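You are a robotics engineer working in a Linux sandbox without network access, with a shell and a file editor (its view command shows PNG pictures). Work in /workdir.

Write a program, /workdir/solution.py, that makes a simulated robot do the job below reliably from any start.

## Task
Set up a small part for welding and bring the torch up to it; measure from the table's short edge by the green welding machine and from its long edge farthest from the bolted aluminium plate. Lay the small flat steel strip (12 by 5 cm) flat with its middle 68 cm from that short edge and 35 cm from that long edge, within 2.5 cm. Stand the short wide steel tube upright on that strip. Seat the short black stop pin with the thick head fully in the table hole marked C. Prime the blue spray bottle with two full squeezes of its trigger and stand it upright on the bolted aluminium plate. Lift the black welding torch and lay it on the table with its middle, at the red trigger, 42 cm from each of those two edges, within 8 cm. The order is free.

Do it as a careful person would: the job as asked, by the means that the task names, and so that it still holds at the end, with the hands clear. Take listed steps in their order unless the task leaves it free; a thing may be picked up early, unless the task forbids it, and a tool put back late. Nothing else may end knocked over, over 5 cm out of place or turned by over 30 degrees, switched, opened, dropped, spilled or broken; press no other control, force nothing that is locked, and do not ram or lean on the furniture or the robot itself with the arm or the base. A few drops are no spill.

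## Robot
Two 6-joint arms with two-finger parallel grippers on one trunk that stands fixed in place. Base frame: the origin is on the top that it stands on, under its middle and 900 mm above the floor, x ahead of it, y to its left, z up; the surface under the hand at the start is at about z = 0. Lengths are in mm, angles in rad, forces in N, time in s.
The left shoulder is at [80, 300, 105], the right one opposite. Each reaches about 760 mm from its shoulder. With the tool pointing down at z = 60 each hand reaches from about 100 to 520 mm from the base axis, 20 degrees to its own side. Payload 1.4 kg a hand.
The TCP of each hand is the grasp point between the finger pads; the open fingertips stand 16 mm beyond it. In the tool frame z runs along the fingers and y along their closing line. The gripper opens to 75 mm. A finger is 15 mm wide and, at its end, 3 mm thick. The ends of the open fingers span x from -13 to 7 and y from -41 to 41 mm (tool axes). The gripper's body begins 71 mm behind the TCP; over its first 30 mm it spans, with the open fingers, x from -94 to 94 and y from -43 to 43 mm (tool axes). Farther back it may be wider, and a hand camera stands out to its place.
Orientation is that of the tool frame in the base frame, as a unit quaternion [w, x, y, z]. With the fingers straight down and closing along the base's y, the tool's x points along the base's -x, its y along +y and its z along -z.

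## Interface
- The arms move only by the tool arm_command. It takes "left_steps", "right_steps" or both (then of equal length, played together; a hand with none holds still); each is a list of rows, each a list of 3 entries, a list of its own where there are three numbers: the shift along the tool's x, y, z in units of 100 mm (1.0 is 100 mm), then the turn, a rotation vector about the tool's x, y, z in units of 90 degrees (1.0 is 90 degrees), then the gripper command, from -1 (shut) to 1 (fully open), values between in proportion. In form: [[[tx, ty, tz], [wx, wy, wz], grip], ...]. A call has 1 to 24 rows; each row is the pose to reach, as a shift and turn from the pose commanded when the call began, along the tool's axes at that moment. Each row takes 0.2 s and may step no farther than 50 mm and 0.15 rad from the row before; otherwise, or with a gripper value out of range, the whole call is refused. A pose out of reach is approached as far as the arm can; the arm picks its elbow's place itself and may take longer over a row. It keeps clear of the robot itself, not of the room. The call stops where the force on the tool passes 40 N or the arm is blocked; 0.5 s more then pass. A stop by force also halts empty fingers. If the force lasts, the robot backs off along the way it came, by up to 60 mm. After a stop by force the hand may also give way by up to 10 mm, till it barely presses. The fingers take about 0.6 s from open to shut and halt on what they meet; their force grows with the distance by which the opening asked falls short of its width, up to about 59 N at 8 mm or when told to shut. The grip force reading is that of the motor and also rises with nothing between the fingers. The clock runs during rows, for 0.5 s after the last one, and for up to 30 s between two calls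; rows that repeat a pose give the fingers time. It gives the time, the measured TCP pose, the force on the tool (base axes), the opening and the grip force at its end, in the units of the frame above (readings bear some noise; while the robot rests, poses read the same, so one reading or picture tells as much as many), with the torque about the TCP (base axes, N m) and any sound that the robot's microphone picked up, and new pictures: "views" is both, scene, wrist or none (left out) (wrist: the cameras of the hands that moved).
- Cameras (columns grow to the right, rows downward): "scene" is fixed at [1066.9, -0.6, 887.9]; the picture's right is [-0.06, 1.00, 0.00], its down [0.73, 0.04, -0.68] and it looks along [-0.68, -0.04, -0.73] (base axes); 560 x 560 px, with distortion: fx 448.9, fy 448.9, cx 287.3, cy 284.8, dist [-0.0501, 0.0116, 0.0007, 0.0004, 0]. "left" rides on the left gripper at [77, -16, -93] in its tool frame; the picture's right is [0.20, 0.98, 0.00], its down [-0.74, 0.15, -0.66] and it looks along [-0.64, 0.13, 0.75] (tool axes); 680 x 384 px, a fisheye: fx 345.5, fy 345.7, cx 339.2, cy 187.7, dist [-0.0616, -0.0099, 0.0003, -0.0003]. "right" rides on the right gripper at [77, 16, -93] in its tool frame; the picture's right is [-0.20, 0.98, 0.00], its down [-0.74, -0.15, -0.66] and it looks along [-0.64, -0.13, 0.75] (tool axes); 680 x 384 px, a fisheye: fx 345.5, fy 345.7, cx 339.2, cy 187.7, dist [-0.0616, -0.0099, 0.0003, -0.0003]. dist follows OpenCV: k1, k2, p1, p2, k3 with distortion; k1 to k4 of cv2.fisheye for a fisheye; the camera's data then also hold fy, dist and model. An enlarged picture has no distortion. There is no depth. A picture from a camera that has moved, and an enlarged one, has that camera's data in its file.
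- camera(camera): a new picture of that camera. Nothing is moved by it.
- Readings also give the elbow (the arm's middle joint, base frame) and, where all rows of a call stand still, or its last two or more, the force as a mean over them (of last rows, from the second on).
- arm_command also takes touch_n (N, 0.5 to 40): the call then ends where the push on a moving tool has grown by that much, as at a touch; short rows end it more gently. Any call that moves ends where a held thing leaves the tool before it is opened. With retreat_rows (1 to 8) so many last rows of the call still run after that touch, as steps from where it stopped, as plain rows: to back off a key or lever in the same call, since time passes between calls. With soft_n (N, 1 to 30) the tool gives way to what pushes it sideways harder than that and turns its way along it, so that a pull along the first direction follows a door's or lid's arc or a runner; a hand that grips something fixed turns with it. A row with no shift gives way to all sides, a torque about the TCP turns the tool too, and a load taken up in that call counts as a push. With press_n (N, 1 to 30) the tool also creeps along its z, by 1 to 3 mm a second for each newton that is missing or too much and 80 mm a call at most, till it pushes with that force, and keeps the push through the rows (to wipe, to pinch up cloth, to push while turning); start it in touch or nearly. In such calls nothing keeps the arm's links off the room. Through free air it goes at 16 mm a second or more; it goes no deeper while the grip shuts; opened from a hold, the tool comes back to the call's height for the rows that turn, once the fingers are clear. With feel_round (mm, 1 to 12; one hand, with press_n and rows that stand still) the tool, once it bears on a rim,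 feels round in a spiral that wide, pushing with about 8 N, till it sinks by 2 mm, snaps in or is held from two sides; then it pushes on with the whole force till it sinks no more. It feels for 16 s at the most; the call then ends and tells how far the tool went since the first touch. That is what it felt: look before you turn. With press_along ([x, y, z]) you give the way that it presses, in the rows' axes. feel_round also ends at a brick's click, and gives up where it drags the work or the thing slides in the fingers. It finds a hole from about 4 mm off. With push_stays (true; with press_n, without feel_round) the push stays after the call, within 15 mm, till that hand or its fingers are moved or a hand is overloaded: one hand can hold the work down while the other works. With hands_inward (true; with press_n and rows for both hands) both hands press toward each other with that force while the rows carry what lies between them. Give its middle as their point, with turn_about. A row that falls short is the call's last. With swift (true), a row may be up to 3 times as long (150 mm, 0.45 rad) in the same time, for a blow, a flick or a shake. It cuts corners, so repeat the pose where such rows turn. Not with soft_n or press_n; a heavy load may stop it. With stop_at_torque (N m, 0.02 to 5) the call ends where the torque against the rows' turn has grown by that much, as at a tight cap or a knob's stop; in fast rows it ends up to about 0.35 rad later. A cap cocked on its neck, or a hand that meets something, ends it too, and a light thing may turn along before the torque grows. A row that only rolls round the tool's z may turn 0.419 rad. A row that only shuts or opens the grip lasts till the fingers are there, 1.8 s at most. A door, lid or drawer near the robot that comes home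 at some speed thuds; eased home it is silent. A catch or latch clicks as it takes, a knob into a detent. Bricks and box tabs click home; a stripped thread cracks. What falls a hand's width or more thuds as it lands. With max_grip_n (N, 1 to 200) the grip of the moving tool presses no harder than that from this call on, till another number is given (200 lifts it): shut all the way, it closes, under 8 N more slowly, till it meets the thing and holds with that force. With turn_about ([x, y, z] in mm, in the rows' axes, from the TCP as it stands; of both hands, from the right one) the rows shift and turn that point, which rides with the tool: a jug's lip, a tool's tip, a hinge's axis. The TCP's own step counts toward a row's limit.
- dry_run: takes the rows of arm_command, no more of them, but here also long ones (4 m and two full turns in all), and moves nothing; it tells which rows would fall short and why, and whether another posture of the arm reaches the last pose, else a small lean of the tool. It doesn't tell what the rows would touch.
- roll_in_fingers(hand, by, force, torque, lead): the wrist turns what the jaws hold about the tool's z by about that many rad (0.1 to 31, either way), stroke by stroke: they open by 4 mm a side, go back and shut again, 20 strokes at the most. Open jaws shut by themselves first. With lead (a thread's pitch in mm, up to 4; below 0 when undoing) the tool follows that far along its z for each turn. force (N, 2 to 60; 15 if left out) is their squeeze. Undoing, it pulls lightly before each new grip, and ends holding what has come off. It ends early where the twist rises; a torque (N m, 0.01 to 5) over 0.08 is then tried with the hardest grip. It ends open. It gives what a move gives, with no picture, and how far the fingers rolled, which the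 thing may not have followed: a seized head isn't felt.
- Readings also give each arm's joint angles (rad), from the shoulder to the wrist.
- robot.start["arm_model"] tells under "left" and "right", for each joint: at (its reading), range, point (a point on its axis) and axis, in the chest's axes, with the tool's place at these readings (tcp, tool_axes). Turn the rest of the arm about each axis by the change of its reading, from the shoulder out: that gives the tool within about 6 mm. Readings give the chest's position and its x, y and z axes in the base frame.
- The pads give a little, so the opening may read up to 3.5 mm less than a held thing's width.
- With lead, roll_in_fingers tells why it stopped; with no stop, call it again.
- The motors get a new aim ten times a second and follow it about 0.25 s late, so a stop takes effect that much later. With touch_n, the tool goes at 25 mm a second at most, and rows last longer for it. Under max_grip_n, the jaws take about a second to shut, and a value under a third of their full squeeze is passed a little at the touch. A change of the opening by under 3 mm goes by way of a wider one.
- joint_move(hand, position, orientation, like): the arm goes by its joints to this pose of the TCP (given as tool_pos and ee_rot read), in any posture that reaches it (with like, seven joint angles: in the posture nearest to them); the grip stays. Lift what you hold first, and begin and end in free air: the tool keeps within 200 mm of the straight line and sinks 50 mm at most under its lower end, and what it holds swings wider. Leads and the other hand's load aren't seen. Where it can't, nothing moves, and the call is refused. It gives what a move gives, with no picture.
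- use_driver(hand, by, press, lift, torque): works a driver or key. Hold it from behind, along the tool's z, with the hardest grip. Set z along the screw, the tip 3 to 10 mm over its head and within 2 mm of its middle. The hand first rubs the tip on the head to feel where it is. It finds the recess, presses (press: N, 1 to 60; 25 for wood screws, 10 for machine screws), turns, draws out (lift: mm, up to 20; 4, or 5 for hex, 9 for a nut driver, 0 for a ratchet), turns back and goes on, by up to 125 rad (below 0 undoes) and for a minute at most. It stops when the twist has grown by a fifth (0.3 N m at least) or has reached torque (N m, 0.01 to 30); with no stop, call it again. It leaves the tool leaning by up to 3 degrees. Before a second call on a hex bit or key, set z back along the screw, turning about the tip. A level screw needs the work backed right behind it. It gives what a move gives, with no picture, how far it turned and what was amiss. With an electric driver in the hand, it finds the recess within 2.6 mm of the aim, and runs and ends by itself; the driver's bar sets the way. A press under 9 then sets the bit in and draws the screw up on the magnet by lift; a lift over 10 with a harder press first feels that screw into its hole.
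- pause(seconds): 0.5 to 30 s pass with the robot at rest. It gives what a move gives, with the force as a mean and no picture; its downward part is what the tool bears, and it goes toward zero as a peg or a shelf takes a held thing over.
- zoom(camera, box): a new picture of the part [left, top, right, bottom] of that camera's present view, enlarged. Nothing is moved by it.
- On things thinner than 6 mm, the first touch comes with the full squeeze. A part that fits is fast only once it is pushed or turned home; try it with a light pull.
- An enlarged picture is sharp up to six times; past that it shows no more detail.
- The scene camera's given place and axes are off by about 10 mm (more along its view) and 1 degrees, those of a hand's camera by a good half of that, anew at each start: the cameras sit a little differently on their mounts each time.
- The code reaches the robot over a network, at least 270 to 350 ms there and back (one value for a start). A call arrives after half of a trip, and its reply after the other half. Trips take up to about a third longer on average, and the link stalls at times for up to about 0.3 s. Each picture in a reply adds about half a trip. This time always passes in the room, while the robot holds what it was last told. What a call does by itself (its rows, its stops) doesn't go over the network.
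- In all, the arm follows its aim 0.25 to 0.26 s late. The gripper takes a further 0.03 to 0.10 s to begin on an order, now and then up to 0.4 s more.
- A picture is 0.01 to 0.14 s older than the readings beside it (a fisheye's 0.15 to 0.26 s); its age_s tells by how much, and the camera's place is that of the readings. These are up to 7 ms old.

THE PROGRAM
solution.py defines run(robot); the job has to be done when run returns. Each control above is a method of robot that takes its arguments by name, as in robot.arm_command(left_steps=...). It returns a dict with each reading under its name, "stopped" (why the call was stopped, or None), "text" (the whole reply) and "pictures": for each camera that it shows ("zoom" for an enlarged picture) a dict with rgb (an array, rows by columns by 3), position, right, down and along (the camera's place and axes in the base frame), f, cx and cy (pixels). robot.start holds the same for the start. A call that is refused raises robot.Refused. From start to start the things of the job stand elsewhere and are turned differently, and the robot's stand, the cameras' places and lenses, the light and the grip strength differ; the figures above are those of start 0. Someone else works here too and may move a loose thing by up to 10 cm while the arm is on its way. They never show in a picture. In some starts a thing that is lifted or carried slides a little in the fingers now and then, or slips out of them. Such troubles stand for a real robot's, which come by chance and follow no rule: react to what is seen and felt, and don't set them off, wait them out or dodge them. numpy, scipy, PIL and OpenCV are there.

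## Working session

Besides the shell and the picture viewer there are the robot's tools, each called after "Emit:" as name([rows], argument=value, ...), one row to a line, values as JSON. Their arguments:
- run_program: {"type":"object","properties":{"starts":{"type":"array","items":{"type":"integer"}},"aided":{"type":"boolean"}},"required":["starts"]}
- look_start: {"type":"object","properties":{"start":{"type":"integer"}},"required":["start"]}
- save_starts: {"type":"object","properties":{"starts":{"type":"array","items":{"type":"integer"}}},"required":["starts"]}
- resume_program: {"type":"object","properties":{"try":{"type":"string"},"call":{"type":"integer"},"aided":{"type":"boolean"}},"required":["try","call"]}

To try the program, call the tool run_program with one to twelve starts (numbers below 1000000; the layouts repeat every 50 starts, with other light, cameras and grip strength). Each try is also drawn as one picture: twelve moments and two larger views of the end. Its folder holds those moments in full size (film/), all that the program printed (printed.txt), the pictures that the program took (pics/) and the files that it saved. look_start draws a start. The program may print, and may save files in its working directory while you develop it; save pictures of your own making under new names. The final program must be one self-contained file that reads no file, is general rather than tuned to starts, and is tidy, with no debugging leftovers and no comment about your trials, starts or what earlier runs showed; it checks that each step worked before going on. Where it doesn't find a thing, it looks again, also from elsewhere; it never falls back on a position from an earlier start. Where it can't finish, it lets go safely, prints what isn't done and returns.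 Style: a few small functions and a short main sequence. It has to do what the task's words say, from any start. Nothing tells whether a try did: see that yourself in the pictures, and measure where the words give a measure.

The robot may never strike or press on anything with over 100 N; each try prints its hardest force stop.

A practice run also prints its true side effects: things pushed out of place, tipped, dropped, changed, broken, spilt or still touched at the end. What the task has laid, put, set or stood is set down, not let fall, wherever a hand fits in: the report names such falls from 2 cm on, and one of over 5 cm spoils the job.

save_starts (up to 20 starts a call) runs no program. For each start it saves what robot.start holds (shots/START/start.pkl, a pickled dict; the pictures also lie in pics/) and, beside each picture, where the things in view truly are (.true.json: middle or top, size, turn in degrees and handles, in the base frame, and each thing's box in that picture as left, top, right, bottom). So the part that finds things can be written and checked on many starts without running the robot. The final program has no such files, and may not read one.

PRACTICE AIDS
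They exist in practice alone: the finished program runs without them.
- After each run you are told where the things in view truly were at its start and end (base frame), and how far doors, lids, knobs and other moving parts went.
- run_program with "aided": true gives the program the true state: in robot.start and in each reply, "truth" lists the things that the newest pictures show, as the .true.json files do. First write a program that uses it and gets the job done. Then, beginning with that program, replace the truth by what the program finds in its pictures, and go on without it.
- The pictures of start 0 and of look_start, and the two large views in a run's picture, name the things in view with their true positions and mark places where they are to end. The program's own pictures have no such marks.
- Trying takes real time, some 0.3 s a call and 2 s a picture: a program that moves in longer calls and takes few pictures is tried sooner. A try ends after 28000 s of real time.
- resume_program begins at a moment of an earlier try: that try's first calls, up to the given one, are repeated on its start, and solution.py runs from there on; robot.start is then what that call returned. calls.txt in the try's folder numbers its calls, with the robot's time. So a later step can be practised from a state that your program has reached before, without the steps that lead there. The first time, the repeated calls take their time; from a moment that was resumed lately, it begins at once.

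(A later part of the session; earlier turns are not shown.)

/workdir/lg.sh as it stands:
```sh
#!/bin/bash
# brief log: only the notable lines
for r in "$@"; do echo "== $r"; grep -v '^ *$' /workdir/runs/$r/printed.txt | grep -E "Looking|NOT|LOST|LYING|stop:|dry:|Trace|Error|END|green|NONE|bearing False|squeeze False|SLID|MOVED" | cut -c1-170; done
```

Emit:
run_program(starts=[19,20,21,22,24,26,27,29,123,101], aided=true)

```text
start 19: the program ran to its end; ended at 645 s after 274 calls; force stops 0; side effects: none; picture: runs/026_start19/film.png
truly, at the start (base frame, mm): welding torch middle [404.0, 88.0, 17.0], turned 118.0 degrees; welding table top [300.0, -10.0, 0.0], turned -90.0 degrees; short stop pin middle [230.0, 0.0, 32.0], turned -90.0 degrees; fixture hole marked C top [332.0, -187.0, -22.0], turned -90.0 degrees; steel coupon middle [307.0, -160.0, 3.0], turned 0.0 degrees; tube offcut middle [200.0, -175.0, 15.0], turned 88.0 degrees; anti-spatter spray middle [451.0, -222.0, 112.0], turned -148.0 degrees; anti-spatter spray trigger middle [477.0, -206.0, 180.0], turned to -0.0 degrees (shut 0.0, open 20.0); aluminium adapter plate top [596.0, -26.0, 13.0], turned -90.0 degrees; pendant power switch middle [262.0, -314.0, 64.0], turned to 12.0 degrees (shut -12.0, open 12.0); voltage trim knob middle [222.0, -314.0, 71.0], turned to -0.0 degrees (shut -90.0, open 90.0); pliers handle middle [420.0, 422.0, 125.0], turned to 0.1 degrees (shut 0.0, open 24.0); welding pliers middle [390.0, 430.0, 107.0], turned -13.0 degrees; arc enable button middle [182.0, -324.0, 61.0], slid to -0.0 (shut 0.0, open 2.0); emergency stop button middle [262.0, -429.0, 79.0], slid to 0.0 (shut 0.0, open 5.0); control pendant middle [231.0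, -375.0, 33.0], turned -88.0 degrees
truly, at the end (base frame, mm): welding torch middle [323.0, 184.0, 17.0], turned 96.0 degrees; welding table top [300.0, -10.0, 0.0], turned -90.0 degrees; short stop pin middle [332.0, -188.0, 10.0], turned -90.0 degrees; fixture hole marked C top [332.0, -187.0, -22.0], turned -90.0 degrees; steel coupon middle [250.0, -79.0, 3.0], turned 15.0 degrees; tube offcut middle [250.0, -79.0, 21.0], turned 88.0 degrees; anti-spatter spray middle [583.0, -34.0, 125.0], turned -144.0 degrees; anti-spatter spray trigger middle [607.0, -16.0, 193.0], turned to -0.0 degrees (shut 0.0, open 20.0); aluminium adapter plate top [596.0, -26.0, 13.0], turned -90.0 degrees; voltage trim knob middle [222.0, -314.0, 71.0], turned to -0.0 degrees (shut -90.0, open 90.0); pendant power switch middle [262.0, -314.0, 64.0], turned to 12.0 degrees (shut -12.0, open 12.0); arc enable button middle [182.0, -324.0, 61.0], slid to -0.0 (shut 0.0, open 2.0); clear button middle [183.0, -359.0, 63.0], slid to -0.0 (shut 0.0, open 2.0); gas test button middle [185.0, -394.0, 61.0], slid to -0.0 (shut 0.0, open 2.0); control pendant middle [231.0, -375.0, 33.0], turned -88.0 degrees; emergency stop button middle [262.0, -429.0, 79.0], slid to 0.0 (shut 0.0, open 5.0)
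truly, parts that move: anti-spatter spray trigger turns from 0 (shut) to 20 (open) degrees: -0 at the start, -0 to 20 on the way, -0 at the end; pendant power switch turns from -12 (shut) to 12 (open) degrees: 12 at the start, 12 to 12 on the way, 12 at the end; voltage trim knob turns from -90 (shut) to 90 (open) degrees: -0 at the start, -0 to -0 on the way, -0 at the end; pliers handle turns from 0 (shut) to 24 (open) degrees: 0.1 at the start, 0.1 to 0.1 on the way, 0.1 at the end; arc enable button slides from 0 (shut) to 2 (open) mm: -0 at the start, -0 to -0 on the way, -0 at the end; emergency stop button slides from 0 (shut) to 5 (open) mm: 0 at the start, 0 to 0 on the way, 0 at the end; clear button slides from 0 (shut) to 2 (open) mm: -0 at the start, -0 to -0 on the way, -0 at the end; gas test button slides from 0 (shut) to 2 (open) mm: -0 at the start, -0 to -0 on the way, -0 at the end

start 20: the program ran to its end; ended at 853 s after 369 calls; force stops 0; side effects: none; picture: runs/026_start20/film.png
truly, at the start (base frame, mm): welding torch middle [404.0, 88.0, 17.0], turned 118.0 degrees; welding table top [300.0, -10.0, 0.0], turned -90.0 degrees; short stop pin middle [230.0, 0.0, 32.0], turned -90.0 degrees; fixture hole marked C top [332.0, -187.0, -22.0], turned -90.0 degrees; steel coupon middle [283.0, -163.0, 3.0], turned 0.0 degrees; tube offcut middle [217.0, -133.0, 15.0], turned 89.0 degrees; anti-spatter spray middle [415.0, -229.0, 112.0], turned 7.0 degrees; anti-spatter spray trigger middle [385.0, -233.0, 180.0], turned to -0.0 degrees (shut 0.0, open 20.0); aluminium adapter plate top [596.0, -26.0, 13.0], turned -90.0 degrees; pliers handle middle [420.0, 422.0, 125.0], turned to 0.1 degrees (shut 0.0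, open 24.0); emergency stop button middle [262.0, -429.0, 79.0], slid to 0.0 (shut 0.0, open 5.0); welding pliers middle [390.0, 430.0, 107.0], turned -13.0 degrees; low bench clamp pad middle [509.0, -399.0, 88.0], turned to -0.0 degrees (shut -25.0, open 35.0); pendant power switch middle [262.0, -314.0, 64.0], turned to 12.0 degrees (shut -12.0, open 12.0); jog direction switch middle [227.0, -430.0, 64.0], turned to -12.0 degrees (shut -12.0, open 12.0); steel tool stand middle [403.0, 441.0, 59.0], turned -58.0 degrees
truly, at the end (base frame, mm): welding torch middle [323.0, 184.0, 17.0], turned 96.0 degrees; welding table top [300.0, -10.0, 0.0], turned -90.0 degrees; short stop pin middle [332.0, -187.0, 10.0], turned -89.0 degrees; fixture hole marked C top [332.0, -187.0, -22.0], turned -90.0 degrees; steel coupon middle [250.0, -79.0, 3.0], turned 15.0 degrees; tube offcut middle [249.0, -79.0, 21.0], turned 67.0 degrees; anti-spatter spray middle [567.0, -44.0, 125.0], turned 26.0 degrees; anti-spatter spray trigger middle [540.0, -57.0, 193.0], turned to -0.0 degrees (shut 0.0, open 20.0); aluminium adapter plate top [596.0, -26.0, 13.0], turned -90.0 degrees; voltage trim knob middle [222.0, -314.0, 71.0], turned to -0.0 degrees (shut -90.0, open 90.0); arc enable button middle [182.0, -324.0, 61.0], slid to -0.0 (shut 0.0, open 2.0); clear button middle [183.0, -359.0, 63.0], slid to -0.0 (shut 0.0, open 2.0); pendant power switch middle [262.0, -314.0, 64.0], turned to 12.0 degrees (shut -12.0, open 12.0); gas test button middle [185.0, -394.0, 61.0], slid to -0.0 (shut 0.0, open 2.0); control pendant middle [231.0, -375.0, 33.0], turned -88.0 degrees; emergency stop button middle [262.0, -429.0, 79.0], slid to 0.0 (shut 0.0, open 5.0)
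truly, parts that move: anti-spatter spray trigger turns from 0 (shut) to 20 (open) degrees: -0 at the start, -0 to 20 on the way, -0 at the end; pliers handle turns from 0 (shut) to 24 (open) degrees: 0.1 at the start, 0.1 to 0.1 on the way, 0.1 at the end; emergency stop button slides from 0 (shut) to 5 (open) mm: 0 at the start, 0 to 0 on the way, 0 at the end; low bench clamp pad turns from -25 (shut) to 35 (open) degrees: -0 at the start, -0 to -0 on the way, -0 at the end; pendant power switch turns from -12 (shut) to 12 (open) degrees: 12 at the start, 12 to 12 on the way, 12 at the end; jog direction switch turns from -12 (shut) to 12 (open) degrees: -12 at the start, -12 to -12 on the way, -12 at the end; voltage trim knob turns from -90 (shut) to 90 (open) degrees: -0 at the start, -0 to -0 on the way, -0 at the end; arc enable button slides from 0 (shut) to 2 (open) mm: -0 at the start, -0 to -0 on the way, -0 at the end

start 21: the program ran to its end; ended at 567 s after 254 calls; force stops 0; side effects: none; picture: runs/026_start21/film.png
truly, at the start (base frame, mm): welding torch middle [404.0, 138.0, 17.0], turned 118.0 degrees; welding table top [300.0, 40.0, 0.0], turned -90.0 degrees; short stop pin middle [230.0, 50.0, 32.0], turned -90.0 degrees; fixture hole marked C top [332.0, -137.0, -22.0], turned -90.0 degrees; steel coupon middle [232.0, -150.0, 3.0], turned 0.0 degrees; tube offcut middle [151.0, -89.0, 15.0], turned 90.0 degrees; anti-spatter spray middle [391.0, -231.0, 112.0], turned -170.0 degrees; anti-spatter spray trigger middle [422.0, -225.0, 180.0], turned to -0.0 degrees (shut 0.0, open 20.0); aluminium adapter plate top [596.0, 24.0, 13.0], turned -90.0 degrees; emergency stop button middle [262.0, -379.0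, 79.0], slid to 0.0 (shut 0.0, open 5.0); low bench clamp pad middle [509.0, -349.0, 88.0], turned to -0.0 degrees (shut -25.0, open 35.0); jog direction switch middle [227.0, -380.0, 64.0], turned to -12.0 degrees (shut -12.0, open 12.0); pliers handle middle [420.0, 472.0, 125.0], turned to 0.1 degrees (shut 0.0, open 24.0); low bench clamp arm middle [552.0, -430.0, 86.0], turned to 0.1 degrees (shut 0.0, open 28.0); welding pliers middle [390.0, 480.0, 107.0], turned -13.0 degrees; torch trigger middle [414.0, 141.0, 17.0], turned to -0.0 degrees (shut 0.0, open 9.0)
truly, at the end (base frame, mm): welding torch middle [322.0, 236.0, 17.0], turned 96.0 degrees; welding table top [300.0, 40.0, 0.0], turned -90.0 degrees; short stop pin middle [332.0, -138.0, 10.0], turned -90.0 degrees; fixture hole marked C top [332.0, -137.0, -22.0], turned -90.0 degrees; steel coupon middle [250.0, -28.0, 3.0], turned 15.0 degrees; tube offcut middle [250.0, -29.0, 21.0], turned 90.0 degrees; anti-spatter spray middle [585.0, 16.0, 125.0], turned -161.0 degrees; anti-spatter spray trigger middle [614.0, 26.0, 193.0], turned to -0.0 degrees (shut 0.0, open 20.0); aluminium adapter plate top [596.0, 24.0, 13.0], turned -90.0 degrees; voltage trim knob middle [222.0, -264.0, 71.0], turned to -0.0 degrees (shut -90.0, open 90.0); clear button middle [183.0, -309.0, 63.0], slid to -0.0 (shut 0.0, open 2.0); gas test button middle [185.0, -344.0, 61.0], slid to -0.0 (shut 0.0, open 2.0); emergency stop button middle [262.0, -379.0, 79.0], slid to 0.0 (shut 0.0, open 5.0); pendant power switch middle [262.0, -264.0, 64.0], turned to 12.0 degrees (shut -12.0, open 12.0); arc enable button middle [182.0, -274.0, 61.0], slid to -0.0 (shut 0.0, open 2.0); jog direction switch middle [227.0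, -380.0, 64.0], turned to -12.0 degrees (shut -12.0, open 12.0)
truly, parts that move: anti-spatter spray trigger turns from 0 (shut) to 20 (open) degrees: -0 at the start, -0 to 20 on the way, -0 at the end; emergency stop button slides from 0 (shut) to 5 (open) mm: 0 at the start, 0 to 0 on the way, 0 at the end; low bench clamp pad turns from -25 (shut) to 35 (open) degrees: -0 at the start, -0 to -0 on the way, -0 at the end; jog direction switch turns from -12 (shut) to 12 (open) degrees: -12 at the start, -12 to -12 on the way, -12 at the end; pliers handle turns from 0 (shut) to 24 (open) degrees: 0.1 at the start, 0.1 to 0.1 on the way, 0.1 at the end; low bench clamp arm turns from 0 (shut) to 28 (open) degrees: 0.1 at the start, 0.1 to 0.1 on the way, 0.1 at the end; torch trigger turns from 0 (shut) to 9 (open) degrees: -0 at the start, -0 to -0 on the way, -0 at the end; pendant power switch turns from -12 (shut) to 12 (open) degrees: 12 at the start, 12 to 12 on the way, 12 at the end

start 22: the program ran to its end; ended at 626 s after 281 calls; force stops 0; side effects: none; picture: runs/026_start22/film.png
truly, at the start (base frame, mm): welding torch middle [404.0, 88.0, 17.0], turned 118.0 degrees; welding table top [300.0, -10.0, 0.0], turned -90.0 degrees; short stop pin middle [230.0, 0.0, 32.0], turned -90.0 degrees; fixture hole marked C top [332.0, -187.0, -22.0], turned -90.0 degrees; steel coupon middle [290.0, -172.0, 3.0], turned 0.0 degrees; tube offcut middle [201.0, -168.0, 15.0], turned -91.0 degrees; anti-spatter spray middle [422.0, -253.0, 112.0], turned 24.0 degrees; anti-spatter spray trigger middle [394.0, -265.0, 180.0], turned to -0.0 degrees (shut 0.0, open 20.0); aluminium adapter plate top [596.0, -26.0, 13.0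], turned -90.0 degrees; pliers handle middle [420.0, 422.0, 125.0], turned to 0.1 degrees (shut 0.0, open 24.0); emergency stop button middle [262.0, -429.0, 79.0], slid to 0.0 (shut 0.0, open 5.0); welding pliers middle [390.0, 430.0, 107.0], turned -13.0 degrees; low bench clamp pad middle [509.0, -399.0, 88.0], turned to -0.0 degrees (shut -25.0, open 35.0); pendant power switch middle [262.0, -314.0, 64.0], turned to 12.0 degrees (shut -12.0, open 12.0); jog direction switch middle [227.0, -430.0, 64.0], turned to -12.0 degrees (shut -12.0, open 12.0); steel tool stand middle [403.0, 441.0, 59.0], turned -58.0 degrees
truly, at the end (base frame, mm): welding torch middle [321.0, 182.0, 17.0], turned 96.0 degrees; welding table top [300.0, -10.0, 0.0], turned -90.0 degrees; short stop pin middle [332.0, -188.0, 10.0], turned -90.0 degrees; fixture hole marked C top [332.0, -187.0, -22.0], turned -90.0 degrees; steel coupon middle [250.0, -80.0, 3.0], turned 15.0 degrees; tube offcut middle [249.0, -80.0, 21.0], turned -91.0 degrees; anti-spatter spray middle [566.0, -40.0, 125.0], turned 21.0 degrees; anti-spatter spray trigger middle [538.0, -51.0, 193.0], turned to -0.0 degrees (shut 0.0, open 20.0); aluminium adapter plate top [596.0, -26.0, 13.0], turned -90.0 degrees; voltage trim knob middle [222.0, -314.0, 71.0], turned to -0.0 degrees (shut -90.0, open 90.0); pendant power switch middle [262.0, -314.0, 64.0], turned to 12.0 degrees (shut -12.0, open 12.0); arc enable button middle [182.0, -324.0, 61.0], slid to -0.0 (shut 0.0, open 2.0); clear button middle [183.0, -359.0, 63.0], slid to -0.0 (shut 0.0, open 2.0); gas test button middle [185.0, -394.0, 61.0], slid to -0.0 (shut 0.0, open 2.0); control pendant middle [231.0, -375.0, 33.0], turned -88.0 degrees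; emergency stop button middle [262.0, -429.0, 79.0], slid to 0.0 (shut 0.0, open 5.0)
truly, parts that move: anti-spatter spray trigger turns from 0 (shut) to 20 (open) degrees: -0 at the start, -0 to 20 on the way, -0 at the end; pliers handle turns from 0 (shut) to 24 (open) degrees: 0.1 at the start, 0.1 to 0.1 on the way, 0.1 at the end; emergency stop button slides from 0 (shut) to 5 (open) mm: 0 at the start, 0 to 0 on the way, 0 at the end; low bench clamp pad turns from -25 (shut) to 35 (open) degrees: -0 at the start, -0 to -0 on the way, -0 at the end; pendant power switch turns from -12 (shut) to 12 (open) degrees: 12 at the start, 12 to 12 on the way, 12 at the end; jog direction switch turns from -12 (shut) to 12 (open) degrees: -12 at the start, -12 to -12 on the way, -12 at the end; voltage trim knob turns from -90 (shut) to 90 (open) degrees: -0 at the start, -0 to -0 on the way, -0 at the end; arc enable button slides from 0 (shut) to 2 (open) mm: -0 at the start, -0 to -0 on the way, -0 at the end

start 24: the program ran to its end; ended at 625 s after 288 calls; force stops 0; side effects: none; picture: runs/026_start24/film.png
truly, at the start (base frame, mm): welding torch middle [404.0, 138.0, 17.0], turned 118.0 degrees; welding table top [300.0, 40.0, 0.0], turned -90.0 degrees; short stop pin middle [230.0, 50.0, 32.0], turned -90.0 degrees; fixture hole marked C top [332.0, -137.0, -22.0], turned -90.0 degrees; steel coupon middle [235.0, -153.0, 3.0], turned 0.0 degrees; tube offcut middle [160.0, -115.0, 15.0], turned -91.0 degrees; anti-spatter spray middle [422.0, -247.0, 112.0], turned 113.0 degrees; anti-spatter spray trigger middle [434.0, -275.0, 180.0], turned to -0.0 degrees (shut 0.0, open 20.0); aluminium adapter plate top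 [596.0, 24.0, 13.0], turned -90.0 degrees; pendant power switch middle [262.0, -264.0, 64.0], turned to 12.0 degrees (shut -12.0, open 12.0); emergency stop button middle [262.0, -379.0, 79.0], slid to 0.0 (shut 0.0, open 5.0); voltage trim knob middle [222.0, -264.0, 71.0], turned to -0.0 degrees (shut -90.0, open 90.0); jog direction switch middle [227.0, -380.0, 64.0], turned to -12.0 degrees (shut -12.0, open 12.0); control pendant middle [231.0, -325.0, 33.0], turned -88.0 degrees; clear button middle [183.0, -309.0, 63.0], slid to -0.0 (shut 0.0, open 2.0); arc enable button middle [182.0, -274.0, 61.0], slid to -0.0 (shut 0.0, open 2.0)
truly, at the end (base frame, mm): welding torch middle [324.0, 235.0, 17.0], turned 96.0 degrees; welding table top [300.0, 40.0, 0.0], turned -90.0 degrees; short stop pin middle [332.0, -137.0, 10.0], turned -86.0 degrees; fixture hole marked C top [332.0, -137.0, -22.0], turned -90.0 degrees; steel coupon middle [250.0, -31.0, 3.0], turned 15.0 degrees; tube offcut middle [249.0, -32.0, 21.0], turned -91.0 degrees; anti-spatter spray middle [578.0, -6.0, 125.0], turned 110.0 degrees; anti-spatter spray trigger middle [589.0, -34.0, 193.0], turned to -0.0 degrees (shut 0.0, open 20.0); aluminium adapter plate top [596.0, 24.0, 13.0], turned -90.0 degrees; clear button middle [183.0, -309.0, 63.0], slid to -0.0 (shut 0.0, open 2.0); gas test button middle [185.0, -344.0, 61.0], slid to -0.0 (shut 0.0, open 2.0); emergency stop button middle [262.0, -379.0, 79.0], slid to 0.0 (shut 0.0, open 5.0); voltage trim knob middle [222.0, -264.0, 71.0], turned to -0.0 degrees (shut -90.0, open 90.0); jog direction switch middle [227.0, -380.0, 64.0], turned to -12.0 degrees (shut -12.0, open 12.0); arc enable button middle [182.0, -274.0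, 61.0], slid to -0.0 (shut 0.0, open 2.0); wire jog button middle [186.0, -379.0, 61.0], slid to -0.0 (shut 0.0, open 2.0)
truly, parts that move: anti-spatter spray trigger turns from 0 (shut) to 20 (open) degrees: -0 at the start, -0 to 20 on the way, -0 at the end; pendant power switch turns from -12 (shut) to 12 (open) degrees: 12 at the start, 12 to 12 on the way, 12 at the end; emergency stop button slides from 0 (shut) to 5 (open) mm: 0 at the start, 0 to 0 on the way, 0 at the end; voltage trim knob turns from -90 (shut) to 90 (open) degrees: -0 at the start, -0 to -0 on the way, -0 at the end; jog direction switch turns from -12 (shut) to 12 (open) degrees: -12 at the start, -12 to -12 on the way, -12 at the end; clear button slides from 0 (shut) to 2 (open) mm: -0 at the start, -0 to -0 on the way, -0 at the end; arc enable button slides from 0 (shut) to 2 (open) mm: -0 at the start, -0 to -0 on the way, -0 at the end; gas test button slides from 0 (shut) to 2 (open) mm: -0 at the start, -0 to -0 on the way, -0 at the end

start 26: the program ran to its end; ended at 598 s after 270 calls; force stops 0; side effects: none; picture: runs/026_start26/film.png
truly, at the start (base frame, mm): welding torch middle [404.0, 88.0, 17.0], turned 118.0 degrees; welding table top [300.0, -10.0, 0.0], turned -90.0 degrees; short stop pin middle [230.0, 0.0, 32.0], turned -90.0 degrees; fixture hole marked C top [332.0, -187.0, -22.0], turned -90.0 degrees; steel coupon middle [357.0, -189.0, 3.0], turned 0.0 degrees; tube offcut middle [180.0, -160.0, 15.0], turned -90.0 degrees; anti-spatter spray middle [417.0, -304.0, 112.0], turned -167.0 degrees; anti-spatter spray trigger middle [447.0, -297.0, 180.0], turned to -0.0 degrees (shut 0.0, open 20.0); aluminium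 adapter plate top [596.0, -26.0, 13.0], turned -90.0 degrees; pliers handle middle [420.0, 422.0, 125.0], turned to 0.1 degrees (shut 0.0, open 24.0); welding pliers middle [390.0, 430.0, 107.0], turned -13.0 degrees; steel tool stand middle [403.0, 441.0, 59.0], turned -58.0 degrees; pendant power switch middle [262.0, -314.0, 64.0], turned to 12.0 degrees (shut -12.0, open 12.0); voltage trim knob middle [222.0, -314.0, 71.0], turned to -0.0 degrees (shut -90.0, open 90.0); torch nozzle middle [337.0, -53.0, 17.0], turned 118.0 degrees; low bench clamp pad middle [509.0, -399.0, 88.0], turned to -0.0 degrees (shut -25.0, open 35.0)
truly, at the end (base frame, mm): welding torch middle [322.0, 185.0, 17.0], turned 96.0 degrees; welding table top [300.0, -10.0, 0.0], turned -90.0 degrees; short stop pin middle [332.0, -188.0, 10.0], turned -90.0 degrees; fixture hole marked C top [332.0, -187.0, -22.0], turned -90.0 degrees; steel coupon middle [250.0, -80.0, 3.0], turned 15.0 degrees; tube offcut middle [249.0, -80.0, 21.0], turned -90.0 degrees; anti-spatter spray middle [579.0, -32.0, 125.0], turned -151.0 degrees; anti-spatter spray trigger middle [606.0, -17.0, 193.0], turned to -0.0 degrees (shut 0.0, open 20.0); aluminium adapter plate top [596.0, -26.0, 13.0], turned -90.0 degrees; voltage trim knob middle [222.0, -314.0, 71.0], turned to -0.0 degrees (shut -90.0, open 90.0); pendant power switch middle [262.0, -314.0, 64.0], turned to 12.0 degrees (shut -12.0, open 12.0); arc enable button middle [182.0, -324.0, 61.0], slid to -0.0 (shut 0.0, open 2.0); clear button middle [183.0, -359.0, 63.0], slid to -0.0 (shut 0.0, open 2.0); gas test button middle [185.0, -394.0, 61.0], slid to -0.0 (shut 0.0, open 2.0); control pendant middle [231.0, -375.0, 33.0], turned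 -88.0 degrees; emergency stop button middle [262.0, -429.0, 79.0], slid to 0.0 (shut 0.0, open 5.0)
truly, parts that move: anti-spatter spray trigger turns from 0 (shut) to 20 (open) degrees: -0 at the start, -0 to 20 on the way, -0 at the end; pliers handle turns from 0 (shut) to 24 (open) degrees: 0.1 at the start, 0.1 to 0.1 on the way, 0.1 at the end; pendant power switch turns from -12 (shut) to 12 (open) degrees: 12 at the start, 12 to 12 on the way, 12 at the end; voltage trim knob turns from -90 (shut) to 90 (open) degrees: -0 at the start, -0 to -0 on the way, -0 at the end; low bench clamp pad turns from -25 (shut) to 35 (open) degrees: -0 at the start, -0 to -0 on the way, -0 at the end; torch trigger turns from 0 (shut) to 9 (open) degrees: -0 at the start, -0 to -0 on the way, -0 at the end; emergency stop button slides from 0 (shut) to 5 (open) mm: 0 at the start, 0 to 0 on the way, 0 at the end; arc enable button slides from 0 (shut) to 2 (open) mm: -0 at the start, -0 to -0 on the way, -0 at the end

start 27: the program ran to its end; ended at 609 s after 268 calls; force stops 0; side effects: none; picture: runs/026_start27/film.png
truly, at the start (base frame, mm): welding torch middle [404.0, 88.0, 17.0], turned 118.0 degrees; welding table top [300.0, -10.0, 0.0], turned -90.0 degrees; short stop pin middle [230.0, 0.0, 32.0], turned -90.0 degrees; fixture hole marked C top [332.0, -187.0, -22.0], turned -90.0 degrees; steel coupon middle [278.0, -190.0, 3.0], turned 0.0 degrees; tube offcut middle [180.0, -160.0, 15.0], turned -90.0 degrees; anti-spatter spray middle [411.0, -187.0, 112.0], turned 149.0 degrees; anti-spatter spray trigger middle [437.0, -203.0, 180.0], turned to -0.0 degrees (shut 0.0, open 20.0); aluminium adapter plate top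 [596.0, -26.0, 13.0], turned -90.0 degrees; pliers handle middle [420.0, 422.0, 125.0], turned to 0.1 degrees (shut 0.0, open 24.0); welding pliers middle [390.0, 430.0, 107.0], turned -13.0 degrees; pendant power switch middle [262.0, -314.0, 64.0], turned to 12.0 degrees (shut -12.0, open 12.0); low bench clamp pad middle [509.0, -399.0, 88.0], turned to -0.0 degrees (shut -25.0, open 35.0); steel tool stand middle [403.0, 441.0, 59.0], turned -58.0 degrees; voltage trim knob middle [222.0, -314.0, 71.0], turned to -0.0 degrees (shut -90.0, open 90.0); emergency stop button middle [262.0, -429.0, 79.0], slid to 0.0 (shut 0.0, open 5.0)
truly, at the end (base frame, mm): welding torch middle [333.0, 185.0, 17.0], turned 101.0 degrees; welding table top [300.0, -10.0, 0.0], turned -90.0 degrees; short stop pin middle [332.0, -188.0, 10.0], turned -90.0 degrees; fixture hole marked C top [332.0, -187.0, -22.0], turned -90.0 degrees; steel coupon middle [250.0, -79.0, 3.0], turned 15.0 degrees; tube offcut middle [249.0, -79.0, 21.0], turned -90.0 degrees; anti-spatter spray middle [585.0, -37.0, 125.0], turned -158.0 degrees; anti-spatter spray trigger middle [614.0, -25.0, 193.0], turned to -0.0 degrees (shut 0.0, open 20.0); aluminium adapter plate top [596.0, -26.0, 13.0], turned -90.0 degrees; voltage trim knob middle [222.0, -314.0, 71.0], turned to -0.0 degrees (shut -90.0, open 90.0); pendant power switch middle [262.0, -314.0, 64.0], turned to 12.0 degrees (shut -12.0, open 12.0); arc enable button middle [182.0, -324.0, 61.0], slid to -0.0 (shut 0.0, open 2.0); clear button middle [183.0, -359.0, 63.0], slid to -0.0 (shut 0.0, open 2.0); gas test button middle [185.0, -394.0, 61.0], slid to -0.0 (shut 0.0, open 2.0); control pendant middle [231.0, -375.0, 33.0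], turned -88.0 degrees; emergency stop button middle [262.0, -429.0, 79.0], slid to 0.0 (shut 0.0, open 5.0)
truly, parts that move: anti-spatter spray trigger turns from 0 (shut) to 20 (open) degrees: -0 at the start, -0 to 20 on the way, -0 at the end; pliers handle turns from 0 (shut) to 24 (open) degrees: 0.1 at the start, 0.1 to 0.1 on the way, 0.1 at the end; pendant power switch turns from -12 (shut) to 12 (open) degrees: 12 at the start, 12 to 12 on the way, 12 at the end; low bench clamp pad turns from -25 (shut) to 35 (open) degrees: -0 at the start, -0 to -0 on the way, -0 at the end; voltage trim knob turns from -90 (shut) to 90 (open) degrees: -0 at the start, -0 to -0 on the way, -0 at the end; emergency stop button slides from 0 (shut) to 5 (open) mm: 0 at the start, 0 to 0 on the way, 0 at the end; jog direction switch turns from -12 (shut) to 12 (open) degrees: -12 at the start, -12 to -12 on the way, -12 at the end; arc enable button slides from 0 (shut) to 2 (open) mm: -0 at the start, -0 to -0 on the way, -0 at the end

start 29: the program ran to its end; ended at 592 s after 263 calls; force stops 0; side effects: none; picture: runs/026_start29/film.png
truly, at the start (base frame, mm): welding torch middle [404.0, 88.0, 17.0], turned 118.0 degrees; welding table top [300.0, -10.0, 0.0], turned -90.0 degrees; short stop pin middle [230.0, 0.0, 32.0], turned -90.0 degrees; fixture hole marked C top [332.0, -187.0, -22.0], turned -90.0 degrees; steel coupon middle [279.0, -157.0, 3.0], turned 0.0 degrees; tube offcut middle [217.0, -235.0, 15.0], turned -92.0 degrees; anti-spatter spray middle [427.0, -251.0, 112.0], turned 149.0 degrees; anti-spatter spray trigger middle [454.0, -267.0, 180.0], turned to -0.0 degrees (shut 0.0, open 20.0); aluminium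 adapter plate top [596.0, -26.0, 13.0], turned -90.0 degrees; pliers handle middle [420.0, 422.0, 125.0], turned to 0.1 degrees (shut 0.0, open 24.0); emergency stop button middle [262.0, -429.0, 79.0], slid to 0.0 (shut 0.0, open 5.0); welding pliers middle [390.0, 430.0, 107.0], turned -13.0 degrees; low bench clamp pad middle [509.0, -399.0, 88.0], turned to -0.0 degrees (shut -25.0, open 35.0); pendant power switch middle [262.0, -314.0, 64.0], turned to 12.0 degrees (shut -12.0, open 12.0); jog direction switch middle [227.0, -430.0, 64.0], turned to -12.0 degrees (shut -12.0, open 12.0); steel tool stand middle [403.0, 441.0, 59.0], turned -58.0 degrees
truly, at the end (base frame, mm): welding torch middle [323.0, 185.0, 17.0], turned 96.0 degrees; welding table top [300.0, -10.0, 0.0], turned -90.0 degrees; short stop pin middle [332.0, -188.0, 10.0], turned -83.0 degrees; fixture hole marked C top [332.0, -187.0, -22.0], turned -90.0 degrees; steel coupon middle [250.0, -80.0, 3.0], turned 15.0 degrees; tube offcut middle [250.0, -82.0, 21.0], turned -93.0 degrees; anti-spatter spray middle [578.0, -32.0, 125.0], turned -172.0 degrees; anti-spatter spray trigger middle [609.0, -28.0, 193.0], turned to -0.0 degrees (shut 0.0, open 20.0); aluminium adapter plate top [596.0, -26.0, 13.0], turned -90.0 degrees; voltage trim knob middle [222.0, -314.0, 71.0], turned to -0.0 degrees (shut -90.0, open 90.0); pendant power switch middle [262.0, -314.0, 64.0], turned to 12.0 degrees (shut -12.0, open 12.0); arc enable button middle [182.0, -324.0, 61.0], slid to -0.0 (shut 0.0, open 2.0); clear button middle [183.0, -359.0, 63.0], slid to -0.0 (shut 0.0, open 2.0); control pendant middle [231.0, -375.0, 33.0], turned -88.0 degrees; gas test button middle [185.0, -394.0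, 61.0], slid to -0.0 (shut 0.0, open 2.0); emergency stop button middle [262.0, -429.0, 79.0], slid to 0.0 (shut 0.0, open 5.0)
truly, parts that move: anti-spatter spray trigger turns from 0 (shut) to 20 (open) degrees: -0 at the start, -0 to 20 on the way, -0 at the end; pliers handle turns from 0 (shut) to 24 (open) degrees: 0.1 at the start, 0.1 to 0.1 on the way, 0.1 at the end; emergency stop button slides from 0 (shut) to 5 (open) mm: 0 at the start, 0 to 0 on the way, 0 at the end; low bench clamp pad turns from -25 (shut) to 35 (open) degrees: -0 at the start, -0 to -0 on the way, -0 at the end; pendant power switch turns from -12 (shut) to 12 (open) degrees: 12 at the start, 12 to 12 on the way, 12 at the end; jog direction switch turns from -12 (shut) to 12 (open) degrees: -12 at the start, -12 to -12 on the way, -12 at the end; voltage trim knob turns from -90 (shut) to 90 (open) degrees: -0 at the start, -0 to -0 on the way, -0 at the end; arc enable button slides from 0 (shut) to 2 (open) mm: -0 at the start, -0 to -0 on the way, -0 at the end

start 123: the program ran to its end; ended at 755 s after 334 calls; force stops 0; side effects: none; picture: runs/026_start123/film.png
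truly, at the start (base frame, mm): welding torch middle [404.0, 38.0, 17.0], turned 118.0 degrees; welding table top [300.0, -60.0, 0.0], turned -90.0 degrees; short stop pin middle [230.0, -50.0, 32.0], turned -90.0 degrees; fixture hole marked C top [332.0, -237.0, -22.0], turned -90.0 degrees; steel coupon middle [288.0, -206.0, 3.0], turned 0.0 degrees; tube offcut middle [150.0, -233.0, 15.0], turned 93.0 degrees; anti-spatter spray middle [362.0, -298.0, 112.0], turned -89.0 degrees; anti-spatter spray trigger middle [361.0, -267.0, 180.0], turned to -0.0 degrees (shut 0.0, open 20.0); aluminium adapter plate top [596.0, -76.0, 13.0], turned -90.0 degrees; pliers handle middle [420.0, 372.0, 125.0], turned to 0.1 degrees (shut 0.0, open 24.0); welding pliers middle [390.0, 380.0, 107.0], turned -13.0 degrees; torch nozzle middle [337.0, -103.0, 17.0], turned 118.0 degrees; steel tool stand middle [403.0, 391.0, 59.0], turned -58.0 degrees; pendant power switch middle [262.0, -364.0, 64.0], turned to 12.0 degrees (shut -12.0, open 12.0); torch trigger middle [414.0, 41.0, 17.0], turned to -0.0 degrees (shut 0.0, open 9.0); voltage trim knob middle [222.0, -364.0, 71.0], turned to -0.0 degrees (shut -90.0, open 90.0)
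truly, at the end (base frame, mm): welding torch middle [322.0, 134.0, 17.0], turned 96.0 degrees; welding table top [300.0, -60.0, 0.0], turned -90.0 degrees; short stop pin middle [332.0, -237.0, 10.0], turned -90.0 degrees; fixture hole marked C top [332.0, -237.0, -22.0], turned -90.0 degrees; steel coupon middle [251.0, -130.0, 3.0], turned 15.0 degrees; tube offcut middle [251.0, -130.0, 21.0], turned 93.0 degrees; anti-spatter spray middle [561.0, -92.0, 125.0], turned 13.0 degrees; anti-spatter spray trigger middle [531.0, -99.0, 193.0], turned to -0.0 degrees (shut 0.0, open 20.0); aluminium adapter plate top [596.0, -76.0, 13.0], turned -90.0 degrees; voltage trim knob middle [222.0, -364.0, 71.0], turned to -0.0 degrees (shut -90.0, open 90.0); pendant power switch middle [262.0, -364.0, 64.0], turned to 12.0 degrees (shut -12.0, open 12.0); arc enable button middle [182.0, -374.0, 61.0], slid to -0.0 (shut 0.0, open 2.0); clear button middle [183.0, -409.0, 63.0], slid to -0.0 (shut 0.0, open 2.0); control pendant middle [231.0, -425.0, 33.0], turned -88.0 degrees; gas test button middle [185.0, -444.0, 61.0], slid to -0.0 (shut 0.0, open 2.0); welding pliers middle [390.0, 380.0, 107.0], turned -13.0 degrees
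truly, parts that move: anti-spatter spray trigger turns from 0 (shut) to 20 (open) degrees: -0 at the start, -0 to 20 on the way, -0 at the end; pliers handle turns from 0 (shut) to 24 (open) degrees: 0.1 at the start, 0.1 to 0.1 on the way, 0.1 at the end; pendant power switch turns from -12 (shut) to 12 (open) degrees: 12 at the start, 12 to 12 on the way, 12 at the end; torch trigger turns from 0 (shut) to 9 (open) degrees: -0 at the start, -0 to -0 on the way, -0 at the end; voltage trim knob turns from -90 (shut) to 90 (open) degrees: -0 at the start, -0 to -0 on the way, -0 at the end; emergency stop button slides from 0 (shut) to 5 (open) mm: 0 at the start, 0 to 0 on the way, 0 at the end; jog direction switch turns from -12 (shut) to 12 (open) degrees: -12 at the start, -12 to -12 on the way, -12 at the end; arc enable button slides from 0 (shut) to 2 (open) mm: -0 at the start, -0 to -0 on the way, -0 at the end

start 101: the program ran to its end; ended at 619 s after 263 calls; force stops 0; side effects: none; picture: runs/026_start101/film.png
truly, at the start (base frame, mm): welding torch middle [404.0, 38.0, 17.0], turned 118.0 degrees; welding table top [300.0, -60.0, 0.0], turned -90.0 degrees; short stop pin middle [230.0, -50.0, 32.0], turned -90.0 degrees; fixture hole marked C top [332.0, -237.0, -22.0], turned -90.0 degrees; steel coupon middle [343.0, -212.0, 3.0], turned 0.0 degrees; tube offcut middle [151.0, -193.0, 15.0], turned 2.0 degrees; anti-spatter spray middle [394.0, -356.0, 112.0], turned 156.0 degrees; anti-spatter spray trigger middle [422.0, -369.0, 180.0], turned to -0.0 degrees (shut 0.0, open 20.0); aluminium adapter plate top [596.0, -76.0, 13.0], turned -90.0 degrees; pliers handle middle [420.0, 372.0, 125.0], turned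 to 0.1 degrees (shut 0.0, open 24.0); welding pliers middle [390.0, 380.0, 107.0], turned -13.0 degrees; torch nozzle middle [337.0, -103.0, 17.0], turned 118.0 degrees; steel tool stand middle [403.0, 391.0, 59.0], turned -58.0 degrees; pendant power switch middle [262.0, -364.0, 64.0], turned to 12.0 degrees (shut -12.0, open 12.0); torch trigger middle [414.0, 41.0, 17.0], turned to -0.0 degrees (shut 0.0, open 9.0); voltage trim knob middle [222.0, -364.0, 71.0], turned to -0.0 degrees (shut -90.0, open 90.0)
truly, at the end (base frame, mm): welding torch middle [324.0, 134.0, 17.0], turned 96.0 degrees; welding table top [300.0, -60.0, 0.0], turned -90.0 degrees; short stop pin middle [332.0, -238.0, 10.0], turned -90.0 degrees; fixture hole marked C top [332.0, -237.0, -22.0], turned -90.0 degrees; steel coupon middle [251.0, -131.0, 3.0], turned 15.0 degrees; tube offcut middle [252.0, -132.0, 21.0], turned 2.0 degrees; anti-spatter spray middle [583.0, -93.0, 125.0], turned 162.0 degrees; anti-spatter spray trigger middle [612.0, -103.0, 193.0], turned to -0.0 degrees (shut 0.0, open 20.0); aluminium adapter plate top [596.0, -76.0, 13.0], turned -90.0 degrees; voltage trim knob middle [222.0, -364.0, 71.0], turned to -0.0 degrees (shut -90.0, open 90.0); pendant power switch middle [262.0, -364.0, 64.0], turned to 12.0 degrees (shut -12.0, open 12.0); arc enable button middle [182.0, -374.0, 61.0], slid to -0.0 (shut 0.0, open 2.0); clear button middle [183.0, -409.0, 63.0], slid to -0.0 (shut 0.0, open 2.0); control pendant middle [231.0, -425.0, 33.0], turned -88.0 degrees; gas test button middle [185.0, -444.0, 61.0], slid to -0.0 (shut 0.0, open 2.0); welding pliers middle [390.0, 380.0, 107.0], turned -13.0 degrees
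truly, parts that move: anti-spatter spray trigger turns from 0 (shut) to 20 (open) degrees: -0 at the start, -0 to 20 on the way, -0 at the end; pliers handle turns from 0 (shut) to 24 (open) degrees: 0.1 at the start, 0.1 to 0.1 on the way, 0.1 at the end; pendant power switch turns from -12 (shut) to 12 (open) degrees: 12 at the start, 12 to 12 on the way, 12 at the end; torch trigger turns from 0 (shut) to 9 (open) degrees: -0 at the start, -0 to -0 on the way, -0 at the end; voltage trim knob turns from -90 (shut) to 90 (open) degrees: -0 at the start, -0 to -0 on the way, -0 at the end; emergency stop button slides from 0 (shut) to 5 (open) mm: 0 at the start, 0 to 0 on the way, 0 at the end; arc enable button slides from 0 (shut) to 2 (open) mm: -0 at the start, -0 to -0 on the way, -0 at the end; clear button slides from 0 (shut) to 2 (open) mm: -0 at the start, -0 to -0 on the way, -0 at the end
```

```bash
cd /workdir; ./lg.sh $(cd runs; ls -d 026_*) | grep -v green; grep -h "^#.*shut" runs/026_*/printed.txt | awk '{print $4}' | sort -n | tr '\n' ' '
```

```text
== 026_start101
#5 0s ['look_over'] pendant LOST  searched
#67 255s took bearing False [0. 0. 0.]
#263 619s END cpu 303
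== 026_start123
Looking again: no free way for the right hand
Looking again: the fingers missed the bottle
   #93 dry: right hand would fall short: row 1, 2 (row 1: the arm would meet the robot's body; short by 26.0 mm and 0.593 rad; another posture
#334 755s END cpu 353
== 026_start19
#274 644s END cpu 334
== 026_start20
Looking again: the bottle slipped out
   #158 stop: stopped in row 11 (right hand): the held thing left the tool; the comm []
Looking again: the right hand was stopped on its way
#182 522s grip strip NONE
#190 MOVED strip [ 22. -47.   0.] tilt 0 ['play']
#369 853s END cpu 387
== 026_start21
#39 178s took bearing False [0. 0. 0.]
#66 228s took bearing False [0. 0. 0.]
#69 240s bearing False
#254 567s END cpu 277
== 026_start22
#106 MOVED strip [24. 17.  0.] tilt 0 ['play']
#281 626s END cpu 287
== 026_start24
#5 0s ['look_over'] pendant LOST  searched
   #181 stop: stopped in row 1 (right hand): the held thing left the tool; the comma []
Looking again: the right hand was stopped on its way
#269 MOVED torch [8. 2. 0.] tilt 90 ['put_down', 'play']
#288 625s END cpu 290
== 026_start26
#5 0s ['look_over'] pendant LOST  searched
   #57 stop: None [('right hand out of reach, approached as far as the arm can', "row 1 (row 1: the arm can't take that pose from this posture; short by 0.0 mm and 0.07 r
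#270 598s END cpu 308
== 026_start27
#268 609s END cpu 329
== 026_start29
   #60 stop: None [('right hand out of reach, approached as far as the arm can', "row 1 (row 1: the arm can't take that pose from this posture; short by 0.0 mm and 0.07 r
#64 212s took bearing False [0. 0. 0.]
#96 MOVED bottle [-8.  0.  0.] tilt 1 ['squeeze', 'play']
#263 591s END cpu 275
23.7 23.7 23.8 23.8 23.9 23.9 23.9 23.9 23.9 23.9 23.9 23.9 24.0 24.0 24.0 24.1 24.1 24.1 24.2 24.2 24.2 24.3 33.7 34.0 34.1 34.1 34.1 34.2 34.3 34.3 34.3 34.3 34.3 34.3 35.6 36.8 36.8 36.9 37.0 37.0 37.1 37.1 37.1 37.2 49.3 49.4 49.5 49.5 49.5 49.6 49.6 49.6 49.6 49.8 50.0 51.0 51.4 51.8 51.8 52.2 52.2 52.3 52.3 52.4 52.4 52.4 52.4 52.4 52.4 52.4 52.4 52.5 52.5 52.5 52.6 52.6 52.6 52.6 52.6 52.6 52.6 52.7 52.7 52.7 52.7 52.7 52.8 52.8 52.8 52.8 52.9 52.9 52.9 53.1 53.1 
```

```bash
cd /workdir && grep -v '^ *$' runs/026_start123/printed.txt | head -75 | grep -v "pendant\|route via" | cut -c1-200
```

```text
origin error [1.5 8.7 0. ]
#5 0s ['look_over'] bottle found 0.77 [0.  0.4 0.5] yaw 1.2 tilt 0 searched
Looking again: no free way for the right hand
#14 56s ['look_over'] bottle found 0.77 [-0.   0.3  0.5] yaw 1.2 tilt 0 
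#24 86s ['look_over'] bottle found 0.75 [0.1 0.3 0.5] yaw 0.5 tilt 0 
#36 131s ['look_over'] bottle found 0.73 [0.3 0.5 0.5] yaw 0.5 tilt 0 
#36 131s ['look_over'] torch found 0.62 [-0.1 -0.6  0. ] yaw 0.0 tilt 90 searched
#36 131s ['look_over'] pin found 0.75 [0.4 0.3 0. ] yaw 0.0 tilt 0 searched
#36 131s ['look_over'] strip found 0.87 [ 0.4  0.2 -0. ] yaw 0.2 tilt 0 searched
#36 131s ['look_over'] tube found 0.68 [0.3 0.4 0. ] yaw 0.0 tilt 0 searched
#38 165s green 0.0000
#41 176s green 0.0113
#42 182s survey: plate [-0.2 -0.   0. ] yaw 0.0 tilt None C None welder 1 [-0. -0.  0.] cpu 175
#44 182s grip bottle right w 30.5 o 48 heading -10 lean 1.50 margin -1 end [571.8 -90.5  13. ] 90 worth 17
#47 192s bearing True
#51 201s ['take_bearing'] bottle found 0.76 [ 0.1 -0.7  0.5] yaw -0.2 tilt 0 
#51 201s took bearing True [-0.7  4.9 -3.6]
#56 208s ['take_bearing'] bottle found 0.74 [-0.1 -0.6  0.5] yaw 0.2 tilt 0 
#56 208s took bearing True [ 1.6 -1.2  0.4]
#60 213s ['take_bearing'] bottle found 0.77 [-0.2  0.   0.5] yaw 1.1 tilt 0 
#60 213s took bearing True [ 6.  -0.4  3.5]
#63 218s shut 33.7
Looking again: the fingers missed the bottle
#71 222s ['look_over'] bottle found 0.68 [0.7 0.5 0.5] yaw -0.7 tilt 0 
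#78 241s ['look_over'] bottle found 0.73 [-0.   0.2  0.5] yaw 0.7 tilt 0 
#90 278s ['look_over'] bottle found 0.73 [0.1 0.4 0.5] yaw 0.9 tilt 0 
#90 278s ['look_over'] torch found 0.62 [ 0.  -0.6  0. ] yaw 0.0 tilt 90 
#90 278s ['look_over'] pin found 0.74 [0.3 0.3 0. ] yaw 0.0 tilt 0 
#90 278s ['look_over'] strip found 0.87 [ 0.4  0.3 -0. ] yaw 0.1 tilt 0 
#90 278s ['look_over'] tube found 0.77 [0.2 0.3 0. ] yaw 0.0 tilt 0 
#90 278s survey: plate [-0.2 -0.   0. ] yaw 0.0 tilt None C None welder 1 [-0. -0.  0.] cpu 212
   #93 dry: right hand would fall short: row 1, 2 (row 1: the arm would meet the robot's body; short by 26.0 mm and 0.593 rad; another posture
#94 278s grip bottle right w 23 o 75 heading -88 lean 1.05 margin 2 end [571.8 -90.5  13. ] -165 worth 15
#97 296s bearing True
#102 306s ['locate'] bottle found 0.73 [-0.1 -0.2  0.5] yaw 1.0 tilt 0 
#106 312s ['locate'] bottle found 0.66 [-0.4 -0.7  0.5] yaw 0.9 tilt 0 
#110 318s ['locate'] bottle found 0.72 [ 0.1 -2.2  0.5] yaw 0.2 tilt 0 
#113 325s shut 23.9
#116 327s held bottle 23.8 0.70 [ 0.9 -1.  -0.9] yaw 1.2 tilt 3 est tilt 2.8 tcp [ -7.    2.1 210.5]
#120 345s held bottle 23.8 0.61 [ 0.5 -1.4 -1.1] yaw 0.6 tilt 2 est tilt 1.3 tcp [ -9.2   2.1 212. ]
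#125 362s pressed 7 [579.3 -87.6  11.1] [1.7, 0.7, 3.4]
#130 367s ['locate'] bottle found 0.68 [1.  0.3 0.5] yaw -0.1 tilt 0 
#135 386s bearing True
#138 394s ['take_bearing'] bottle found 0.80 [1.4 0.6 0.5] yaw 1.1 tilt 0 
#138 394s took bearing True [-0.6  0.2 -1.9]
#142 398s ['take_bearing'] bottle found 0.80 [1.4 0.6 0.5] yaw 1.1 tilt 0 
#142 398s took bearing True [ 0.3 -0.1  0.3]
#146 404s ['take_bearing'] bottle found 0.78 [1.3 0.8 0.5] yaw 0.7 tilt 0 
#146 404s took bearing True [ 0.6 -0.7  1.1]
   #149 heard click
#149 410s shut 51.8
#150 411s shut 51.8
#151 413s squeeze
#154 416s stands free [0.4 0.5 0.5] yaw 0.6 tilt 0
```

```bash
cd /workdir && for s in 21 29 101 26; do echo == $s; grep -v '^ *$' runs/026_start$s/printed.txt | grep -v "pendant\|route via\|look_over" | sed -n '4,30p' | cut -c1-170 | grep -B2 -A3 "False\|stop:"; done
```

```text
== 21
#36 171s bearing True
#39 178s ['take_bearing'] bottle found 0.73 [ 0.2 -0.1  0.5] yaw -0.6 tilt 0 
#39 178s took bearing False [0. 0. 0.]
#39 178s ['locate'] bottle found 0.64 [ 0.5 -0.   0.5] yaw -1.1 tilt 0 
#43 184s ['take_bearing'] bottle found 0.72 [ 0.3 -0.1  0.5] yaw -0.7 tilt 0 
#43 184s took bearing True [-5.9 -1.9 -3. ]
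--
#61 223s pressed 7 [585.6  12.9  17. ] [2.5, 0.5, 2.8]
#66 228s ['take_bearing'] bottle found 0.76 [0.1 0.5 0.5] yaw -0.7 tilt 0 
#66 228s took bearing False [0. 0. 0.]
#66 228s ['locate'] bottle found 0.66 [0.2 0.5 0.5] yaw -0.9 tilt 0 
#69 240s bearing False
#72 246s ['take_bearing'] bottle found 0.80 [0.2 0.5 0.5] yaw -0.5 tilt 0 
#72 246s took bearing True [-0.4  4.5 -4.2]
#77 253s ['take_bearing'] bottle found 0.79 [0.4 0.5 0.5] yaw -0.5 tilt 0 
== 29
#54 192s held bottle 23.8 0.61 [-1.1 -0.2  4. ] yaw 0.3 tilt 1 est tilt 1.8 tcp [ -2.1  -0.5 215.7]
#59 207s pressed 7 [583.5 -36.9  16.1] [0.7, 1.7, 2.6]
   #60 stop: None [('right hand out of reach, approached as far as the arm can', "row 1 (row 1: the arm can't take that pose from this posture; short by 0.0 mm and 0.07 r
#64 212s ['take_bearing'] bottle found 0.81 [0.3 0.4 0.5] yaw 0.1 tilt 0 
#64 212s took bearing False [0. 0. 0.]
#64 212s ['locate'] bottle found 0.68 [0.5 0.6 0.5] yaw -1.0 tilt 0 
#69 226s ['take_bearing'] bottle found 0.79 [0.3 0.4 0.5] yaw 0.0 tilt 0 
#69 226s took bearing True [ 2.3  3.6 -1.4]
== 101
#62 250s pressed 7 [581.6 -90.3  18.2] [0.1, 0.1, 1.3]
#67 255s ['take_bearing'] bottle found 0.81 [-0.  -0.3  0.5] yaw 0.3 tilt 0 
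#67 255s took bearing False [0. 0. 0.]
#67 255s ['locate'] bottle found 0.67 [-0.2 -0.6  0.5] yaw -0.2 tilt 0 
#71 267s ['take_bearing'] bottle found 0.78 [ 0.1 -0.3  0.5] yaw 0.4 tilt 0 
#71 267s took bearing True [-2.5 -4.5 -3.4]
== 26
#53 203s held bottle 24.1 0.74 [0.2 0.8 6. ] yaw -0.4 tilt 2 est tilt 1.9 tcp [ -3.2  -0.4 206.4]
#56 215s pressed 7 [584.6 -35.8  18.4] [3.0, 1.2, 1.9]
   #57 stop: None [('right hand out of reach, approached as far as the arm can', "row 1 (row 1: the arm can't take that pose from this posture; short by 0.0 mm and 0.07 r
#61 220s ['locate'] bottle found 0.64 [1.4 0.9 0.5] yaw 1.0 tilt 0 
#65 234s bearing True
#68 241s ['take_bearing'] bottle found 0.78 [0.3 0.  0.5] yaw 1.1 tilt 0 
```

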